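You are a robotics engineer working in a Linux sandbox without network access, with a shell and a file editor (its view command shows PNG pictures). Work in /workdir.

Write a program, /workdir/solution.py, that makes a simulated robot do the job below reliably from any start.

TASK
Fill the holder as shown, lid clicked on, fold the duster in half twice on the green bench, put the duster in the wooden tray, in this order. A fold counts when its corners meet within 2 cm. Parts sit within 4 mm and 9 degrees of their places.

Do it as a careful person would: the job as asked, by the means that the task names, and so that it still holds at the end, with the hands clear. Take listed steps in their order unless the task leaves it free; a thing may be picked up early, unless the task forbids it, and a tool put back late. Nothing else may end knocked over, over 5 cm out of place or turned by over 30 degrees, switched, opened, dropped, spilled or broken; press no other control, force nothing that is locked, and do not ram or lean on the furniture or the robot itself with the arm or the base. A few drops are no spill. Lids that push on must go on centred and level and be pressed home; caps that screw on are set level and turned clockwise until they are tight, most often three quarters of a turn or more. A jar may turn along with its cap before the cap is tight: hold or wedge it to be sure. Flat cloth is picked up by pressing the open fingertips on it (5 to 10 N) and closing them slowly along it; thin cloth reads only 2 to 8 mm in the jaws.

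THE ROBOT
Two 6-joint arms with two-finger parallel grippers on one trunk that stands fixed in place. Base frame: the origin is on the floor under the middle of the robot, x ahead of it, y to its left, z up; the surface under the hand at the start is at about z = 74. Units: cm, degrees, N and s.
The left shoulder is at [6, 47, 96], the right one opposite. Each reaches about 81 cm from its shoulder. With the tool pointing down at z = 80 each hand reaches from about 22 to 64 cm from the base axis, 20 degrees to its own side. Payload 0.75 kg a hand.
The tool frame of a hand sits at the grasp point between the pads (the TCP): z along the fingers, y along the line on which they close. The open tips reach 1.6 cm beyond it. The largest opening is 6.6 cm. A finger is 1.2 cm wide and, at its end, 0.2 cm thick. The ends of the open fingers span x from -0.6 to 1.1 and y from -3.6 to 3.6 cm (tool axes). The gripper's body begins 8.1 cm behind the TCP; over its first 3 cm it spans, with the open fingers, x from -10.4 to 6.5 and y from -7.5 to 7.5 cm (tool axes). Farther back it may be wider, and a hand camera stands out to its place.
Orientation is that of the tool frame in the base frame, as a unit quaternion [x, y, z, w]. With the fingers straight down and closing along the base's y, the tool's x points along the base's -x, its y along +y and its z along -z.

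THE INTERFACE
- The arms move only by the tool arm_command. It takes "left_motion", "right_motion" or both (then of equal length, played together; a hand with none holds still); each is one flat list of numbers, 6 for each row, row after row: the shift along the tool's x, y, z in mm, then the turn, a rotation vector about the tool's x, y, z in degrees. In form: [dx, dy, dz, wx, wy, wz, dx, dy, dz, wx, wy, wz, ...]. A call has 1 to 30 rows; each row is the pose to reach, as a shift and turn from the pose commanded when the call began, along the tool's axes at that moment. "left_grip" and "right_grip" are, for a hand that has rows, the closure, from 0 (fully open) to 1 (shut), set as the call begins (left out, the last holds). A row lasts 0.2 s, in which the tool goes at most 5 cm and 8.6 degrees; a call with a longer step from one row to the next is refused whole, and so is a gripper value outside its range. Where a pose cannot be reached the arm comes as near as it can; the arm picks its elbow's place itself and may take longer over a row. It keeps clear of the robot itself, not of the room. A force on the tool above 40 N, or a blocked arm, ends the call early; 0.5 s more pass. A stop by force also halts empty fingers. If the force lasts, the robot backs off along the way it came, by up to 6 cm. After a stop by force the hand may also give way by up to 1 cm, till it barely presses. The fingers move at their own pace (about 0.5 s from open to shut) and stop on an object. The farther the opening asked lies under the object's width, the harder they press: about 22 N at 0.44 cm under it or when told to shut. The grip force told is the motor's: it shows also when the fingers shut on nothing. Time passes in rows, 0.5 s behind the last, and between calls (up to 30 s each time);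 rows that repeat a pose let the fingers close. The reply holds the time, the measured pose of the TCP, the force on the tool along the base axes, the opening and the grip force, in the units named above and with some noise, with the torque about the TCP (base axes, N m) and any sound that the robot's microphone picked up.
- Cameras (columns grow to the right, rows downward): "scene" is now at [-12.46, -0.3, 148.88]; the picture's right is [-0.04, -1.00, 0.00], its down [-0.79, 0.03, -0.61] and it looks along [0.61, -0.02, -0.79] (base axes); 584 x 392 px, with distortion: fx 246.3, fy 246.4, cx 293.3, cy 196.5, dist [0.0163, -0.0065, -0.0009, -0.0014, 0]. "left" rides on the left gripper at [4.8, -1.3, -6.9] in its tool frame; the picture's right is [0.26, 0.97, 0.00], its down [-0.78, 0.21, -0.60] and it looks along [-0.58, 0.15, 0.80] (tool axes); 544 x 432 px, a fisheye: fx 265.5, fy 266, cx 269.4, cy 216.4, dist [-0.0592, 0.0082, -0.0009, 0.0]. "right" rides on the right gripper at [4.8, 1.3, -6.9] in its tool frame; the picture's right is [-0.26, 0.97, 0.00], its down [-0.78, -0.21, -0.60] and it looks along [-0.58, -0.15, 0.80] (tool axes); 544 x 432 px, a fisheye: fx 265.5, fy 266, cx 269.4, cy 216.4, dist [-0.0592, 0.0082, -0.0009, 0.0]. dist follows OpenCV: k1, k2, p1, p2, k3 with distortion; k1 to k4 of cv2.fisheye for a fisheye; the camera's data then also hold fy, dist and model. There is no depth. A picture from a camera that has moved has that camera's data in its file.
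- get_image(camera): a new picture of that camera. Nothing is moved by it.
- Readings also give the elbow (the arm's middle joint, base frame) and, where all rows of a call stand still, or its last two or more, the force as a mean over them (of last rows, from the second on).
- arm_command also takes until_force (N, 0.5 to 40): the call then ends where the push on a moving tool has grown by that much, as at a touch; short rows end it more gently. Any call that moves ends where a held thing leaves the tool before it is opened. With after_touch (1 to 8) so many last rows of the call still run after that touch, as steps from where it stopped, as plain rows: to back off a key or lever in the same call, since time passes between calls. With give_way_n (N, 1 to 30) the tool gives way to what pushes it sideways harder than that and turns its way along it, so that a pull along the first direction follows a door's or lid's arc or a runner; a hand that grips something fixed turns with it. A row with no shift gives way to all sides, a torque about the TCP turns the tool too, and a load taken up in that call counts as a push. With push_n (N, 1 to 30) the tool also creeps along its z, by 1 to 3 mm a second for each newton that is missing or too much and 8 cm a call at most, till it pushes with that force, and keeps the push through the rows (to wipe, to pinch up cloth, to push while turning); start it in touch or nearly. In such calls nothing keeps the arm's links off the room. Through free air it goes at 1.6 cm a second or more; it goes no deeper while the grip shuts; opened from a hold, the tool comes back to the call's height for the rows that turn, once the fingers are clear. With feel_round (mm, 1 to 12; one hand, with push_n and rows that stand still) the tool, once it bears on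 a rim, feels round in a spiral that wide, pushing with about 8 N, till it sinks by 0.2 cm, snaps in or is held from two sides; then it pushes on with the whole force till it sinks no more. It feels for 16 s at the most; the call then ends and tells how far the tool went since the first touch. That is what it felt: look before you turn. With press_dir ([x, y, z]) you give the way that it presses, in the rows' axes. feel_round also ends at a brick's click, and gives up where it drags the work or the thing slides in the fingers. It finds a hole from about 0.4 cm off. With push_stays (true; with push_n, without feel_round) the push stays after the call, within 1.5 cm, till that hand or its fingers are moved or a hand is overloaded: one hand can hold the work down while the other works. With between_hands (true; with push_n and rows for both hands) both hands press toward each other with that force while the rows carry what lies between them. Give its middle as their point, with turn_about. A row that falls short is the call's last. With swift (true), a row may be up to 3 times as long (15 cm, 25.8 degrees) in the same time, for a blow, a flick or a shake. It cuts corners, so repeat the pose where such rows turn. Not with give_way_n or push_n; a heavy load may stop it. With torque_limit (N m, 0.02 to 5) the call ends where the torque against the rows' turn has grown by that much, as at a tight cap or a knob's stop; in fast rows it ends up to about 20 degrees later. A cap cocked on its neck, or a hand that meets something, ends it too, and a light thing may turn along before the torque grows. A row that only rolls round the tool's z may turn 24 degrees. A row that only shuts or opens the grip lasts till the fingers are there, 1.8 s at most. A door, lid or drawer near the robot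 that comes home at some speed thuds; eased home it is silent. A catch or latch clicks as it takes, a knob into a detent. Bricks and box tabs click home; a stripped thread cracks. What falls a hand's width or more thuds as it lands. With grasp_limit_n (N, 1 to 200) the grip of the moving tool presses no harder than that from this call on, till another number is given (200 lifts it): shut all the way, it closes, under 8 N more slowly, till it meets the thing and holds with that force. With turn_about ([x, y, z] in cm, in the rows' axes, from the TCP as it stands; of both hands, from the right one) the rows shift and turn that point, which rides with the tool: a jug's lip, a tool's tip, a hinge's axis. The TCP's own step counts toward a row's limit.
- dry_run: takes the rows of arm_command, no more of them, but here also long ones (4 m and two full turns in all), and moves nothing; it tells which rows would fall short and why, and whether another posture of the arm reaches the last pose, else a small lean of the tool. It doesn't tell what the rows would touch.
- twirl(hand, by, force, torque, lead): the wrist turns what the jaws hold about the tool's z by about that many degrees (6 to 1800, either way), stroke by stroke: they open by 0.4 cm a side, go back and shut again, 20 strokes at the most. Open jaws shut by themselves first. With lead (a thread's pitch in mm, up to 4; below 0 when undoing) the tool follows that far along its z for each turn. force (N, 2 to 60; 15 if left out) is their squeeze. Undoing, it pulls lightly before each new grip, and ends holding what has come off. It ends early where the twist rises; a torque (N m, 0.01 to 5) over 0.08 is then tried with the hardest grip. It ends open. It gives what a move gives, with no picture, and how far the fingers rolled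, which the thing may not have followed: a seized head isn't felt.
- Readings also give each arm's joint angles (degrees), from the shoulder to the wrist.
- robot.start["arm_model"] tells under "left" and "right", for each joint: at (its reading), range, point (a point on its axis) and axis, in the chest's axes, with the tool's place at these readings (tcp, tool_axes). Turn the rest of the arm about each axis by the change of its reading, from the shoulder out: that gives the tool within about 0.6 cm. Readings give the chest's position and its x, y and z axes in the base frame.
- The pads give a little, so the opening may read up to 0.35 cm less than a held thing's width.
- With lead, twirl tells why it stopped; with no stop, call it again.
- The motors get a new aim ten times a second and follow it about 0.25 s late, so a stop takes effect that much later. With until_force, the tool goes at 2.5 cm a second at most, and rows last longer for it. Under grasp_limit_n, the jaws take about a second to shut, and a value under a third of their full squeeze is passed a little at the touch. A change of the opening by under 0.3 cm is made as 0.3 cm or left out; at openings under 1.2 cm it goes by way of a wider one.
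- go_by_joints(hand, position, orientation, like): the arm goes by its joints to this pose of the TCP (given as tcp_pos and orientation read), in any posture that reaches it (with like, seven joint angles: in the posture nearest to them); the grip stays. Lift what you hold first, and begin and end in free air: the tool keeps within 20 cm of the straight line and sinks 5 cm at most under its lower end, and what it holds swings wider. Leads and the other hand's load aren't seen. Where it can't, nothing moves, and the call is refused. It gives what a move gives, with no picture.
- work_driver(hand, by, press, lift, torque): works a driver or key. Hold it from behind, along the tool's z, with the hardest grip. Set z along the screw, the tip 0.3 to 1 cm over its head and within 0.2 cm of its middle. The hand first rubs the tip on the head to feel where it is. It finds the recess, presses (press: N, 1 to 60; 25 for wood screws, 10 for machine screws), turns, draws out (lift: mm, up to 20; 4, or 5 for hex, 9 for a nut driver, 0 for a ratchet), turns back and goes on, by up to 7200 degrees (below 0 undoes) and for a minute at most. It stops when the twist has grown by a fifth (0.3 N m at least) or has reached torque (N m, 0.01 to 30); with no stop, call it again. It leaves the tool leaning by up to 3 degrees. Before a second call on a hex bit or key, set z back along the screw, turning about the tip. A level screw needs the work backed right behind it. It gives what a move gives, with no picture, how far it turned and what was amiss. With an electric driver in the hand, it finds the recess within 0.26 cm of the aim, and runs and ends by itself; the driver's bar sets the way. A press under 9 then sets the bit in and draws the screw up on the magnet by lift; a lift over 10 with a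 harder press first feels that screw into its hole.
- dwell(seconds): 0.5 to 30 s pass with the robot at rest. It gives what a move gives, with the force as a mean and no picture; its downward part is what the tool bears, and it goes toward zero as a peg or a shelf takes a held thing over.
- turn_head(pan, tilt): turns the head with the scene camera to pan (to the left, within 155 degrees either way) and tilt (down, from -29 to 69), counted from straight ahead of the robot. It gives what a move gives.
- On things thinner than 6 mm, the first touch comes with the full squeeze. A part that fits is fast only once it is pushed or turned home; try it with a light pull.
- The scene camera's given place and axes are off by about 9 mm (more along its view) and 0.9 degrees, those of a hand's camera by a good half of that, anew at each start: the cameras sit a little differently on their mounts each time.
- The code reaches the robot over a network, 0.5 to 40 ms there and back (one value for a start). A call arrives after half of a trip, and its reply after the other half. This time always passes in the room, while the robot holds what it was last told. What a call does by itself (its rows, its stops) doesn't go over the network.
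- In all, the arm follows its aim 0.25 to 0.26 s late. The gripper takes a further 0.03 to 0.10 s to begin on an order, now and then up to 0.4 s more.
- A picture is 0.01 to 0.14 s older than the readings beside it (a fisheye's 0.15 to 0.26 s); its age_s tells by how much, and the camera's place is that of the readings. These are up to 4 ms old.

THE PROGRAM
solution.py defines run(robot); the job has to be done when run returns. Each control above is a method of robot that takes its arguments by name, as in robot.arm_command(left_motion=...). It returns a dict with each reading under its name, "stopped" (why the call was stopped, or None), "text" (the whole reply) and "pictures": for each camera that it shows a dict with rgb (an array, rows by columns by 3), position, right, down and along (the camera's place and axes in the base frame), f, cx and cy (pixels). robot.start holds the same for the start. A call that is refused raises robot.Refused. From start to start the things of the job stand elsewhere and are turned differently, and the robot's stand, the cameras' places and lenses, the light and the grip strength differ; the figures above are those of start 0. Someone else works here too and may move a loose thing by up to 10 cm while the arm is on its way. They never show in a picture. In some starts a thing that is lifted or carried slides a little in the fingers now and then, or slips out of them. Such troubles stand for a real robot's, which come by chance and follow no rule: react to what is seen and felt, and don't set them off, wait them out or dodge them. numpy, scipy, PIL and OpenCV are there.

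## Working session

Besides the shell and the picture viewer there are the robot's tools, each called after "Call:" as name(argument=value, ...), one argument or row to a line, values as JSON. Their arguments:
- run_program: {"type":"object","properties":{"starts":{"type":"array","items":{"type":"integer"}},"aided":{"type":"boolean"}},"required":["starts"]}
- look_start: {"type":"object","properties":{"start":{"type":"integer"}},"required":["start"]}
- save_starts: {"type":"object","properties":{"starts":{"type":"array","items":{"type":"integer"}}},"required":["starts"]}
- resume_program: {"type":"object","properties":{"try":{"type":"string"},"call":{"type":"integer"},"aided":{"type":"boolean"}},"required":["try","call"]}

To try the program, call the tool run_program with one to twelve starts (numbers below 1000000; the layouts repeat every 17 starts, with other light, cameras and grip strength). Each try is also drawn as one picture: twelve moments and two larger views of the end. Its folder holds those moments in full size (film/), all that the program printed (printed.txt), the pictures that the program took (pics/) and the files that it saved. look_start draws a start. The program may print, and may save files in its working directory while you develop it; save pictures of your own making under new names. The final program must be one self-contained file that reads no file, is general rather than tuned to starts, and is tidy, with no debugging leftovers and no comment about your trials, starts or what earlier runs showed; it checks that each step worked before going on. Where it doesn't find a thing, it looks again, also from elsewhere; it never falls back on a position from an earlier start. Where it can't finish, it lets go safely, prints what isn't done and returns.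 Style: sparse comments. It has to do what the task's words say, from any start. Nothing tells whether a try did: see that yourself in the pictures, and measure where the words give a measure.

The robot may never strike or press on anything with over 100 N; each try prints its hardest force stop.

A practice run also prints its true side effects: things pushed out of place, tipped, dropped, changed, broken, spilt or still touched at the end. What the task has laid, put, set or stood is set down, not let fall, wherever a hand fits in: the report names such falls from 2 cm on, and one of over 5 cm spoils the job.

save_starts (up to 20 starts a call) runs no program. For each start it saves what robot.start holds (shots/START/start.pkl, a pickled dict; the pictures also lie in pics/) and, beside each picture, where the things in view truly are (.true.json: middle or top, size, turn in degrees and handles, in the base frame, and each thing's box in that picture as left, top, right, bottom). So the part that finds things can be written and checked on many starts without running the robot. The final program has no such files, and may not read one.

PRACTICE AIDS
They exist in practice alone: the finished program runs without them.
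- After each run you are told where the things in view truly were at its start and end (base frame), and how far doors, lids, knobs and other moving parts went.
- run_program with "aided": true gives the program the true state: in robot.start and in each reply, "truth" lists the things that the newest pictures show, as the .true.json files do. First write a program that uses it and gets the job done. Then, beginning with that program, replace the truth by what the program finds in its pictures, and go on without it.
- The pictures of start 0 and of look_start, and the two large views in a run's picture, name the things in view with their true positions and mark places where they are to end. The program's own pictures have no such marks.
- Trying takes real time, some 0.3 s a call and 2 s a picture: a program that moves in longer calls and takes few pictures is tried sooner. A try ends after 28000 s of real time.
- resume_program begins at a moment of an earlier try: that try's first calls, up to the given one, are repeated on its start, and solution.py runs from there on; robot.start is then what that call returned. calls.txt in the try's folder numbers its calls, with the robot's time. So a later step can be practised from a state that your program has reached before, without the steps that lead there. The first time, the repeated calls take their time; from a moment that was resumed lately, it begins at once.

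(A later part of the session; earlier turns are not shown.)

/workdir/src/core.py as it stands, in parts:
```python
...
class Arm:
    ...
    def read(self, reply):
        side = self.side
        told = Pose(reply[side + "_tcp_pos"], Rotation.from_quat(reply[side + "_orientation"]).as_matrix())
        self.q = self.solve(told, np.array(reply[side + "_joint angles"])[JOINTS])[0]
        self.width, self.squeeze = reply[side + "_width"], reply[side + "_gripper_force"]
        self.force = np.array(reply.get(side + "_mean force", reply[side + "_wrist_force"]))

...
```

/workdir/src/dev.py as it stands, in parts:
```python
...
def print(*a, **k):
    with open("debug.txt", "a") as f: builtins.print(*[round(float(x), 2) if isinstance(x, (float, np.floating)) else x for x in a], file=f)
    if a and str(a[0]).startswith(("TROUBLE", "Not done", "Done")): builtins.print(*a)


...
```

Call:
run_program(
  starts=[0,2,3,4,8,9,12,13,34,36,38,42],
  aided=true,
)

```text
start 0: the program ran to its end; ended at 173 s after 88 calls; force stops 0; side effects: none; picture: runs/149_start0/film.png
truly, at the start (base frame, cm): polish tin middle [42.6, 28.0, 76.1], turned -127.0 degrees; lemon oil bottle middle [49.0, 45.1, 78.7], turned 162.0 degrees; round wax brush middle [49.6, 22.2, 79.6], turned -173.0 degrees; pale filler stick middle [43.6, 42.2, 77.1], turned 76.0 degrees; dark filler stick middle [29.1, 27.3, 77.1], turned -91.0 degrees; red lid middle [39.0, 18.1, 74.6], turned 103.0 degrees; duster middle [49.1, -3.8, 74.0], its own corners [[31.6, 14.1, 74.1], [31.5, -20.2, 74.1], [65.7, -21.0, 74.1], [65.8, 13.4, 74.1]], 100% lying open; green bench top [65.0, -3.0, 74.0], turned -90.0 degrees; wooden tray top [45.5, -36.4, 74.5], turned -105.0 degrees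; wooden tray middle [45.5, -36.4, 75.5], turned -105.0 degrees; leaflet middle [80.7, 25.6, 87.3], turned -107.0 degrees
truly, at the end (base frame, cm): polish tin middle [42.6, 28.0, 76.1], turned -127.0 degrees; lemon oil bottle middle [49.0, 45.1, 78.7], turned 162.0 degrees; pale filler stick middle [43.6, 42.2, 77.1], turned 76.0 degrees; dark filler stick middle [29.1, 27.3, 77.1], turned -91.0 degrees; red lid middle [39.0, 18.1, 74.6], turned 103.0 degrees; duster middle [38.2, -7.8, 74.7], its own corners [[31.7, 1.6, 74.1], [31.6, 0.8, 74.4], [30.5, 0.9, 74.2], [30.5, 0.5, 74.1]], 26% lying open; wooden tray top [45.5, -36.4, 74.5], turned -105.0 degrees; wooden tray middle [45.5, -36.4, 75.5], turned -105.0 degrees

start 2: the program ran to its end; ended at 202 s after 104 calls; force stops 0; side effects: none; picture: runs/149_start2/film.png
truly, at the start (base frame, cm): polish tin middle [53.2, 21.0, 76.1], turned 99.0 degrees; lemon oil bottle middle [38.3, 22.6, 78.7], turned 89.0 degrees; round wax brush middle [40.6, 45.1, 79.6], turned -74.0 degrees; pale filler stick middle [47.9, 21.5, 77.1], turned 169.0 degrees; dark filler stick middle [48.9, 38.5, 77.1], turned 12.0 degrees; red lid middle [37.9, 31.0, 74.6], turned 60.0 degrees; duster middle [56.7, -9.5, 74.0], its own corners [[38.9, 8.1, 74.1], [39.5, -26.3, 74.1], [73.6, -26.3, 74.1], [73.1, 8.0, 74.1]], 100% lying open; green bench top [70.0, -8.0, 74.0], turned -90.0 degrees; wooden tray top [47.2, -46.2, 74.5], turned -80.0 degrees
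truly, at the end (base frame, cm): polish tin middle [53.2, 21.0, 76.1], turned 99.0 degrees; lemon oil bottle middle [38.3, 22.6, 78.7], turned 89.0 degrees; round wax brush middle [40.6, 45.1, 79.6], turned -74.0 degrees; dark filler stick middle [48.9, 38.5, 77.1], turned 12.0 degrees; red lid middle [37.9, 31.0, 74.6], turned 60.0 degrees; duster middle [32.3, -8.9, 74.2], its own corners [[27.0, -0.8, 70.7], [26.3, -0.6, 71.1], [26.9, 0.3, 70.7], [26.9, -1.0, 70.7]], 23% lying open; wooden tray middle [47.2, -46.2, 75.5], turned -80.0 degrees

start 3: the program ran to its end; ended at 163 s after 85 calls; force stops 0; side effects: none; picture: runs/149_start3/film.png
truly, at the start (base frame, cm): polish tin middle [36.4, 29.0, 76.1], turned -5.0 degrees; lemon oil bottle middle [26.7, 48.6, 78.7], turned 24.0 degrees; round wax brush middle [24.7, 40.5, 79.6], turned -137.0 degrees; pale filler stick middle [30.2, 33.5, 77.1], turned -83.0 degrees; dark filler stick middle [39.6, 57.8, 77.1], turned -53.0 degrees; red lid middle [27.3, 26.4, 74.6], turned 106.0 degrees; duster middle [39.9, 1.3, 74.0], its own corners [[20.8, 17.4, 74.1], [24.1, -16.8, 74.1], [58.1, -14.1, 74.1], [54.8, 20.0, 74.1]], 100% lying open; green bench top [60.0, 2.0, 74.0], turned -90.0 degrees; wooden tray middle [47.4, -35.8, 75.5], turned -75.0 degrees
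truly, at the end (base frame, cm): polish tin middle [36.4, 29.0, 76.1], turned -5.0 degrees; pale filler stick middle [30.2, 33.5, 77.1], turned -83.0 degrees; dark filler stick middle [39.6, 57.8, 77.1], turned -53.0 degrees; red lid middle [27.3, 26.4, 74.6], turned 106.0 degrees; duster middle [37.6, -9.1, 74.7], its own corners [[31.1, 0.0, 74.1], [29.3, -0.9, 74.3], [29.2, -1.4, 74.1], [29.7, -1.5, 74.1]], 25% lying open; green bench top [60.0, 2.0, 74.0], turned -90.0 degrees; wooden tray top [47.4, -35.8, 74.5], turned -75.0 degrees; wooden tray middle [47.4, -35.8, 75.5], turned -75.0 degrees

start 4: the program ran to its end; ended at 154 s after 79 calls; force stops 0; side effects: none; picture: runs/149_start4/film.png
truly, at the start (base frame, cm): polish tin middle [45.1, 20.2, 76.1], turned 174.0 degrees; lemon oil bottle middle [28.2, 36.7, 78.7], turned 114.0 degrees; round wax brush middle [55.0, 48.4, 79.6], turned 48.0 degrees; pale filler stick middle [42.3, 38.7, 77.1], turned -110.0 degrees; dark filler stick middle [47.3, 27.7, 77.1], turned 65.0 degrees; red lid middle [36.2, 23.6, 74.6], turned 104.0 degrees; duster middle [43.7, -6.0, 74.0], its own corners [[26.7, 12.4, 74.1], [25.7, -22.0, 74.1], [59.9, -23.5, 74.1], [60.7, 10.7, 74.1]], 100% lying open; green bench top [65.0, -3.0, 74.0], turned -90.0 degrees; wooden tray top [55.1, -39.1, 74.5], turned -94.0 degrees
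truly, at the end (base frame, cm): polish tin middle [45.1, 20.2, 76.1], turned 174.0 degrees; round wax brush middle [55.0, 48.4, 79.6], turned 48.0 degrees; pale filler stick middle [42.3, 38.7, 77.1], turned -110.0 degrees; dark filler stick middle [47.3, 27.7, 77.1], turned 65.0 degrees; red lid middle [36.2, 23.6, 74.6], turned 104.0 degrees; duster middle [33.5, -8.7, 74.7], its own corners [[26.3, 0.0, 74.1], [26.1, -0.5, 74.4], [25.7, 0.3, 74.3], [26.0, -0.7, 74.2]], 26% lying open; green bench top [65.0, -3.0, 74.0], turned -90.0 degrees; wooden tray top [55.1, -39.1, 74.5], turned -94.0 degrees; wooden tray middle [55.1, -39.1, 75.5], turned -94.0 degrees

start 8: the program ran to its end; ended at 182 s after 97 calls; force stops 0; side effects: none; picture: runs/149_start8/film.png
truly, at the start (base frame, cm): polish tin middle [40.7, 20.7, 76.1], turned -104.0 degrees; lemon oil bottle middle [41.3, 39.5, 78.7], turned -97.0 degrees; round wax brush middle [49.6, 29.5, 79.6], turned 103.0 degrees; pale filler stick middle [37.8, 32.3, 77.1], turned 117.0 degrees; dark filler stick middle [56.9, 46.0, 77.1], turned -82.0 degrees; red lid middle [29.5, 40.2, 74.6], turned 76.0 degrees; duster middle [47.6, -4.9, 74.0], its own corners [[30.5, 13.4, 74.1], [29.7, -20.9, 74.1], [63.8, -22.4, 74.1], [64.6, 11.8, 74.1]], 100% lying open; green bench top [65.0, -3.0, 74.0], turned -90.0 degrees; wooden tray top [55.9, -43.3, 74.5], turned -63.0 degrees
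truly, at the end (base frame, cm): polish tin middle [40.7, 20.7, 76.1], turned -104.0 degrees; lemon oil bottle middle [41.3, 39.5, 78.7], turned -97.0 degrees; round wax brush middle [49.6, 29.5, 79.6], turned 103.0 degrees; pale filler stick middle [37.8, 32.3, 77.1], turned 117.0 degrees; dark filler stick middle [56.9, 46.0, 77.1], turned -82.0 degrees; duster middle [36.5, -8.1, 74.7], its own corners [[29.3, -2.9, 74.1], [27.8, 1.0, 74.2], [28.4, 2.3, 74.1], [29.2, -2.9, 74.1]], 29% lying open; wooden tray middle [55.9, -43.3, 75.5], turned -63.0 degrees

start 9: the program ran to its end; ended at 148 s after 76 calls; force stops 0; side effects: none; picture: runs/149_start9/film.png
truly, at the start (base frame, cm): polish tin middle [40.1, 29.4, 76.1], turned 36.0 degrees; lemon oil bottle middle [41.5, 17.8, 78.7], turned 180.0 degrees; round wax brush middle [41.0, 39.8, 79.6], turned -85.0 degrees; pale filler stick middle [32.5, 30.5, 77.1], turned -55.0 degrees; dark filler stick middle [47.7, 43.1, 77.1], turned 42.0 degrees; red lid middle [41.7, 47.8, 74.6], turned 80.0 degrees; duster middle [44.3, -3.4, 74.0], its own corners [[25.5, 13.2, 74.1], [28.0, -21.1, 74.1], [62.2, -19.3, 74.1], [59.7, 15.0, 74.1]], 100% lying open; green bench top [65.0, -3.0, 74.0], turned -90.0 degrees; wooden tray top [55.9, -44.2, 74.5], turned -75.0 degrees
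truly, at the end (base frame, cm): polish tin middle [40.1, 29.4, 76.1], turned 36.0 degrees; lemon oil bottle middle [41.5, 17.8, 78.7], turned 180.0 degrees; round wax brush middle [41.0, 39.8, 79.6], turned -85.0 degrees; pale filler stick middle [32.5, 30.5, 77.1], turned -55.0 degrees; dark filler stick middle [47.7, 43.1, 77.1], turned 42.0 degrees; red lid middle [41.7, 47.8, 74.6], turned 80.0 degrees; duster middle [38.6, -9.7, 74.7], its own corners [[29.6, -3.2, 74.1], [30.2, -2.0, 74.2], [29.1, -2.1, 74.1], [29.6, -4.6, 74.2]], 27% lying open; wooden tray middle [55.9, -44.2, 75.5], turned -75.0 degrees

start 12: the program ran to its end; ended at 153 s after 80 calls; force stops 0; side effects: none; picture: runs/149_start12/film.png
truly, at the start (base frame, cm): polish tin middle [27.4, 36.7, 76.1], turned -134.0 degrees; lemon oil bottle middle [26.7, 26.8, 78.7], turned 75.0 degrees; round wax brush middle [38.6, 44.1, 79.6], turned 120.0 degrees; pale filler stick middle [32.4, 51.0, 77.1], turned -79.0 degrees; dark filler stick middle [37.2, 35.7, 77.1], turned 15.0 degrees; red lid middle [31.7, 19.6, 74.6], turned 16.0 degrees; duster middle [40.2, -0.9, 74.0], its own corners [[23.2, 17.5, 74.1], [22.2, -16.9, 74.1], [56.4, -18.5, 74.1], [57.2, 15.8, 74.1]], 100% lying open; green bench top [60.0, -3.0, 74.0], turned -90.0 degrees; wooden tray top [51.3, -44.4, 74.5], turned -96.0 degrees
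truly, at the end (base frame, cm): lemon oil bottle middle [26.7, 26.8, 78.7], turned 75.0 degrees; round wax brush middle [38.6, 44.1, 79.6], turned 120.0 degrees; dark filler stick middle [37.2, 35.7, 77.1], turned 15.0 degrees; red lid middle [31.7, 19.6, 74.6], turned 16.0 degrees; duster middle [37.0, -8.4, 74.6], its own corners [[29.5, -0.1, 74.1], [29.4, -0.2, 74.4], [28.7, 0.1, 74.3], [29.6, -0.5, 74.2]], 27% lying open; wooden tray top [51.3, -44.4, 74.5], turned -96.0 degrees; wooden tray middle [51.3, -44.4, 75.5], turned -96.0 degrees

start 13: the program ran to its end; ended at 151 s after 76 calls; force stops 0; side effects: none; picture: runs/149_start13/film.png
truly, at the start (base frame, cm): polish tin middle [45.0, 33.1, 76.1], turned -153.0 degrees; lemon oil bottle middle [44.9, 61.3, 78.7], turned 135.0 degrees; round wax brush middle [48.6, 40.9, 79.6], turned -35.0 degrees; pale filler stick middle [49.1, 54.9, 77.1], turned -142.0 degrees; dark filler stick middle [36.3, 27.8, 77.1], turned -67.0 degrees; red lid middle [33.7, 49.2, 74.6], turned 39.0 degrees; duster middle [43.5, 4.9, 74.0], its own corners [[26.9, 23.7, 74.1], [25.1, -10.6, 74.1], [59.2, -13.1, 74.1], [61.0, 21.2, 74.1]], 100% lying open; green bench top [65.0, 7.0, 74.0], turned -90.0 degrees; wooden tray top [48.6, -33.5, 74.5], turned -78.0 degrees; wooden tray middle [48.6, -33.5, 75.5], turned -78.0 degrees
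truly, at the end (base frame, cm): polish tin middle [45.0, 33.1, 76.1], turned -153.0 degrees; lemon oil bottle middle [44.9, 61.3, 78.7], turned 135.0 degrees; round wax brush middle [48.6, 40.9, 79.6], turned -35.0 degrees; pale filler stick middle [49.1, 54.9, 77.1], turned -142.0 degrees; dark filler stick middle [36.3, 27.8, 77.1], turned -67.0 degrees; red lid middle [33.7, 49.2, 74.6], turned 39.0 degrees; duster middle [36.0, -8.3, 74.9], its own corners [[28.3, 0.3, 74.1], [27.5, -1.8, 74.3], [28.2, 0.2, 74.2], [28.6, 0.5, 74.2]], 25% lying open; green bench top [65.0, 7.0, 74.0], turned -90.0 degrees; wooden tray top [48.6, -33.5, 74.5], turned -78.0 degrees; wooden tray middle [48.6, -33.5, 75.5], turned -78.0 degrees

start 34: the program ran to its end; ended at 154 s after 78 calls; force stops 0; side effects: none; picture: runs/149_start34/film.png
truly, at the start (base frame, cm): polish tin middle [42.6, 28.0, 76.1], turned -127.0 degrees; lemon oil bottle middle [49.0, 45.1, 78.7], turned 162.0 degrees; round wax brush middle [49.6, 22.2, 79.6], turned -173.0 degrees; pale filler stick middle [43.6, 42.2, 77.1], turned 76.0 degrees; dark filler stick middle [29.1, 27.3, 77.1], turned -91.0 degrees; red lid middle [39.0, 18.1, 74.6], turned 103.0 degrees; duster middle [49.1, -3.8, 74.0], its own corners [[31.6, 14.1, 74.1], [31.5, -20.2, 74.1], [65.7, -21.0, 74.1], [65.8, 13.4, 74.1]], 100% lying open; green bench top [65.0, -3.0, 74.0], turned -90.0 degrees; wooden tray top [45.5, -36.4, 74.5], turned -105.0 degrees; leaflet middle [80.7, 25.6, 87.3], turned -107.0 degrees
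truly, at the end (base frame, cm): polish tin middle [42.6, 28.0, 76.1], turned -127.0 degrees; lemon oil bottle middle [49.0, 45.1, 78.7], turned 162.0 degrees; pale filler stick middle [43.6, 42.2, 77.1], turned 76.0 degrees; dark filler stick middle [29.1, 27.3, 77.1], turned -91.0 degrees; red lid middle [39.0, 18.1, 74.6], turned 103.0 degrees; duster middle [37.5, -8.4, 74.8], its own corners [[29.9, 0.6, 74.1], [29.7, -0.5, 74.3], [29.6, 0.5, 74.1], [29.5, -1.4, 74.1]], 27% lying open; wooden tray top [45.5, -36.4, 74.5], turned -105.0 degrees; wooden tray middle [45.5, -36.4, 75.5], turned -105.0 degrees

start 36: the program ran to its end; ended at 248 s after 125 calls; force stops 0; side effects: none; picture: runs/149_start36/film.png
truly, at the start (base frame, cm): polish tin middle [53.2, 21.0, 76.1], turned 99.0 degrees; lemon oil bottle middle [38.3, 22.6, 78.7], turned 89.0 degrees; round wax brush middle [40.6, 45.1, 79.6], turned -74.0 degrees; pale filler stick middle [47.9, 21.5, 77.1], turned 169.0 degrees; dark filler stick middle [48.9, 38.5, 77.1], turned 12.0 degrees; red lid middle [37.9, 31.0, 74.6], turned 60.0 degrees; duster middle [56.7, -9.5, 74.0], its own corners [[38.9, 8.1, 74.1], [39.5, -26.3, 74.1], [73.6, -26.3, 74.1], [73.1, 8.0, 74.1]], 100% lying open; green bench top [70.0, -8.0, 74.0], turned -90.0 degrees; wooden tray top [47.2, -46.2, 74.5], turned -80.0 degrees; wooden tray middle [47.2, -46.2, 75.5], turned -80.0 degrees
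truly, at the end (base frame, cm): lemon oil bottle middle [38.3, 22.6, 78.7], turned 89.0 degrees; round wax brush middle [40.6, 45.1, 79.6], turned -74.0 degrees; pale filler stick middle [47.9, 21.5, 77.1], turned 169.0 degrees; dark filler stick middle [48.9, 38.5, 77.1], turned 12.0 degrees; red lid middle [37.9, 31.0, 74.6], turned 60.0 degrees; duster middle [38.0, -8.5, 75.1], its own corners [[30.8, 0.7, 74.1], [30.1, -2.5, 74.4], [30.3, -0.8, 74.3], [30.4, 0.5, 74.2]], 25% lying open; wooden tray middle [47.2, -46.2, 75.5], turned -80.0 degrees

start 38: the program ran to its end; ended at 154 s after 80 calls; force stops 0; side effects: none; picture: runs/149_start38/film.png
truly, at the start (base frame, cm): polish tin middle [45.1, 20.2, 76.1], turned 174.0 degrees; lemon oil bottle middle [28.3, 36.7, 78.7], turned 114.0 degrees; round wax brush middle [55.0, 48.4, 79.6], turned 48.0 degrees; pale filler stick middle [42.3, 38.7, 77.1], turned -110.0 degrees; dark filler stick middle [47.3, 27.7, 77.1], turned 65.0 degrees; red lid middle [36.2, 23.6, 74.6], turned 104.0 degrees; duster middle [43.7, -6.0, 74.0], its own corners [[26.7, 12.4, 74.1], [25.7, -22.0, 74.1], [59.9, -23.6, 74.1], [60.7, 10.7, 74.1]], 100% lying open; green bench top [65.0, -3.0, 74.0], turned -90.0 degrees; wooden tray top [55.1, -39.1, 74.5], turned -94.0 degrees
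truly, at the end (base frame, cm): pale filler stick middle [42.3, 38.7, 77.1], turned -110.0 degrees; red lid middle [36.2, 23.6, 74.6], turned 104.0 degrees; duster middle [37.2, -8.5, 74.6], its own corners [[29.7, 0.0, 74.1], [29.3, -0.7, 74.4], [29.3, 0.1, 74.2], [29.6, -0.3, 74.1]], 26% lying open; wooden tray top [55.1, -39.1, 74.5], turned -94.0 degrees; wooden tray middle [55.1, -39.1, 75.5], turned -94.0 degrees

start 42: the program ran to its end; ended at 154 s after 78 calls; force stops 0; side effects: none; picture: runs/149_start42/film.png
truly, at the start (base frame, cm): polish tin middle [40.7, 20.7, 76.1], turned -104.0 degrees; lemon oil bottle middle [41.3, 39.5, 78.7], turned -97.0 degrees; round wax brush middle [49.6, 29.5, 79.6], turned 103.0 degrees; pale filler stick middle [37.8, 32.3, 77.1], turned 117.0 degrees; dark filler stick middle [56.9, 46.0, 77.1], turned -82.0 degrees; red lid middle [29.5, 40.2, 74.6], turned 76.0 degrees; duster middle [47.6, -4.9, 74.0], its own corners [[30.5, 13.4, 74.1], [29.7, -20.9, 74.1], [63.8, -22.4, 74.1], [64.6, 11.9, 74.1]], 100% lying open; green bench top [65.0, -3.0, 74.0], turned -90.0 degrees; wooden tray top [55.9, -43.3, 74.5], turned -63.0 degrees
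truly, at the end (base frame, cm): duster middle [33.4, -9.5, 74.4], its own corners [[26.2, 0.0, 74.1], [26.0, -1.5, 74.4], [25.7, -0.6, 74.3], [26.0, -0.7, 74.2]], 27% lying open; wooden tray middle [55.9, -43.3, 75.5], turned -63.0 degrees
```

```bash
cd /workdir; cat > t96.py <<'E'
import sys,glob,re,numpy as np
num=lambda l:[float(x) for x in re.findall(r'-?\d+\.?\d*',l)]
out=[]
for a in sys.argv[1:]:
  for d in sorted(glob.glob('/workdir/runs/%s_*'%a),key=lambda d:int(d.split('start')[1])):
    T=open(d+'/debug.txt').read().split('\n')
    v=re.sub(r"[{}' ]|stow': 0,",'',T[0][2:]) if T[0].startswith('V') else ''
    g=lambda l:num(l.split('c3')[1].replace('c0','').replace('c1-2','').replace('c2',''))
    f1=[l for l in T if 'outline' in l and 'c1-2' in l and abs(num(l.split('c0')[1])[0])<8]
    pin=[l for l in T if 'pinched' in l and 'c1-2' in l and abs(num(l.split('c0')[1])[0])<8]
    res=[l for l in T if 'outline' in l and 'ALL' in l]; heel=[l for l in T if ' heel' in l]
    bad=' '.join([l.strip()[:50] for l in T if 'SETBACK' in l or 'TROUBLE' in l or 'AGAIN' in l][:2])
    if not(f1 and pin and res): out.append((v,d.split('start')[1]+' '+bad)); continue
    f,p=g(f1[-1]),g(pin[0]); r=num(res[0].split(' x ')[1]); e=num(res[-1].split(' x ')[1])
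    C=lambda v:np.array([[v[0]+v[2],v[1]+v[3]],[v[0]+v[6]+v[4],v[1]+v[7]+v[5]],[v[0]+v[6],v[1]+v[7]],[v[0],v[1]]])
    D=C(p)-C(f); t=(r[4]+r[5]-r[3])/2; u=(r[3]+r[4]-r[5])/2
    gl,gu=D[2,1]-D[3,1],D[1,1]-D[0,1]; F=[num(l)[-1] for l in T[:T.index(pin[0])] if 'bear' in l][-2:]
    out.append((v,'%-3s F %4.1f %4.1f h %.2f near L %.1f U %.1f far L %.1f U %.1f | rot L %4.1f U %4.1f sh %4.1f %4.1f w %.2f %.2f | t %4.1f u %4.1f = %.1f %s %s'%(d.split('start')[1],*F,np.mean(num(heel[-1])[2:4]) if heel else 0,gl,gu,gl+.83*(D[3,0]+D[2,0]),gu+.83*(D[0,0]+D[1,0]),D[3,0]-D[2,0],D[0,0]-D[1,0],D[3,1]+D[2,1],D[0,1]+D[1,1],p[8],p[9],t,u,r[-1],e[-1] if len(res)>1 else '',bad)))
for v in dict.fromkeys(o[0] for o in out):
    print(v); print('\n'.join(l for k,l in out if k==v))
E
python t96.py 149; python t96.py 147
```

```text
Fr:15,Fl:12
0   F  7.7 12.3 h 0.55 near L 4.3 U 4.3 far L 3.8 U 4.1 | rot L  0.2 U  0.4 sh  0.7  0.7 w 0.60 0.21 | t -0.2 u  0.5 = 1.6  
3   F  7.7 12.7 h 0.55 near L 5.0 U 4.5 far L 3.7 U 3.5 | rot L -0.6 U -0.4 sh -0.2 -0.3 w 0.20 0.44 | t -0.4 u  1.0 = 2.4  
9   F 12.2 13.5 h 0.50 near L 4.2 U 4.1 far L 5.0 U 5.4 | rot L -2.0 U -1.4 sh  0.4  0.5 w 0.66 0.37 | t  1.8 u  0.8 = 2.7  
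38  F 12.8 13.9 h 0.50 near L 4.5 U 4.5 far L 3.6 U 4.3 | rot L  0.5 U  0.7 sh  1.1  1.1 w 0.22 0.78 | t -0.1 u -0.2 = 0.9  
far:3.6
2   F 10.5 10.6 h 0.55 near L 4.0 U 4.1 far L 3.2 U 3.8 | rot L  0.2 U -0.2 sh  0.4  0.1 w 0.28 0.18 | t  0.8 u -0.3 = 1.3  SETBACK the duster has slipped from a hand
4   F  6.8  8.0 h 0.55 near L 4.2 U 4.2 far L 3.3 U 3.8 | rot L -0.1 U  0.1 sh  0.4  0.2 w 0.27 0.41 | t  0.2 u -0.1 = 1.0  SETBACK the duster has slipped from a hand
12  F  5.1 10.6 h 0.55 near L 4.3 U 4.5 far L 3.5 U 4.0 | rot L  0.2 U  0.0 sh  0.7  0.3 w 0.24 0.19 | t  0.2 u  0.0 = 1.1  
42  F  7.3  6.6 h 0.55 near L 4.0 U 3.9 far L 3.3 U 3.7 | rot L  0.3 U  0.4 sh  0.4  0.5 w 0.81 0.83 | t -0.7 u -0.1 = 1.5  SETBACK the duster has slipped from a hand
pr:3.3,wide:4.5
8   F  5.6  5.7 h 0.45 near L 4.1 U 4.0 far L 3.5 U 3.8 | rot L -0.1 U -1.4 sh  0.9  0.2 w 0.26 0.89 | t  4.5 u -0.7 = 5.3  AGAIN ['right'] 0.2 0.03
13  F  9.5 10.0 h 0.40 near L 4.0 U 2.9 far L 3.3 U 3.3 | rot L  0.1 U -0.5 sh  0.2  0.1 w 0.56 0.86 | t -1.2 u -1.1 = 2.6  
34  F  5.1 10.4 h 0.60 near L 4.1 U 3.7 far L 3.2 U 3.5 | rot L -0.7 U -1.6 sh  0.3 -0.3 w 0.22 0.75 | t  0.4 u  0.5 = 2.0  
36  F  9.5  8.1 h 0.40 near L 4.0 U 4.1 far L 3.8 U 4.5 | rot L -1.9 U -2.9 sh  0.2 -0.3 w 0.29 0.89 | t -2.2 u -0.7 = 3.3  SETBACK the left hand can't reach [56.7  5.8 75.8]

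0   F  6.5  8.6 h 0.45 near L 4.2 U 4.1 far L 1.8 U 1.5 | rot L  0.3 U -0.3 sh  0.6 -0.1 w 0.57 0.00 | t  3.7 u -0.3 = 4.0 2.6 AGAIN ['right'] 0.57 0.0
2   F  9.2  9.7 h 0.50 near L 4.1 U 3.9 far L 4.6 U 5.1 | rot L  0.0 U -0.1 sh  0.5  0.3 w 0.36 0.20 | t -1.5 u -0.3 = 2.2 2.0 
3   F  5.9  5.8 h 0.45 near L 4.2 U 4.3 far L 3.8 U 4.4 | rot L -0.7 U -0.3 sh  0.6  0.7 w 0.22 0.24 | t -0.4 u -0.2 = 1.6 1.5 
4   F  7.2  9.0 h 0.45 near L 4.2 U 4.0 far L 4.0 U 4.3 | rot L -0.6 U -0.4 sh  0.4  0.6 w 0.54 0.24 | t  0.2 u  0.3 = 0.9 1.4 
8   F  7.6 10.1 h 0.45 near L 3.9 U 3.6 far L 4.0 U 4.3 | rot L -1.1 U -1.2 sh  0.3  0.2 w 0.82 0.26 | t -1.1 u  0.4 = 1.9 2.0 
9   F  7.9 10.0 h 0.50 near L 4.0 U 4.3 far L 3.6 U 4.4 | rot L -0.5 U -0.1 sh  0.4  0.7 w 0.68 0.29 | t  0.7 u  0.8 = 1.8 1.6 
12  F  7.5  5.6 h 0.60 near L 4.2 U 5.1 far L 3.6 U 4.6 | rot L  0.1 U  1.0 sh  0.6  1.1 w 0.24 0.16 | t  0.1 u  1.2 = 2.1 2.1 
13  F  7.2  7.2 h 0.30 near L 4.2 U 4.5 far L 4.0 U 5.6 | rot L  0.2 U  0.7 sh  0.4  0.3 w 0.23 0.23 | t  0.1 u -2.8 = 3.1 2.8 
34  F  9.2  8.7 h 0.45 near L 4.4 U 4.1 far L 2.9 U 3.5 | rot L  0.2 U -0.3 sh  0.4 -0.1 w 0.24 0.21 | t  0.8 u -1.2 = 2.1 2.1 
36  F  7.1  8.6 h 0.50 near L 7.1 U 6.6 far L 4.9 U 4.6 | rot L  0.2 U  0.6 sh  0.7  1.8 w 0.27 0.84 | t -0.5 u -0.7 = 2.0 2.3 
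38  F 10.2 10.0 h 0.45 near L 4.0 U 3.8 far L 3.3 U 4.0 | rot L  0.0 U  0.1 sh  0.2  0.2 w 0.25 0.62 | t  0.7 u  0.1 = 1.5 2.1 
42  F  4.7  7.3 h 0.35 near L 3.9 U 3.4 far L 3.3 U 3.6 | rot L  0.1 U  0.3 sh  0.3  0.4 w 0.74 0.76 | t  0.0 u  0.3 = 1.2 2.6 
```

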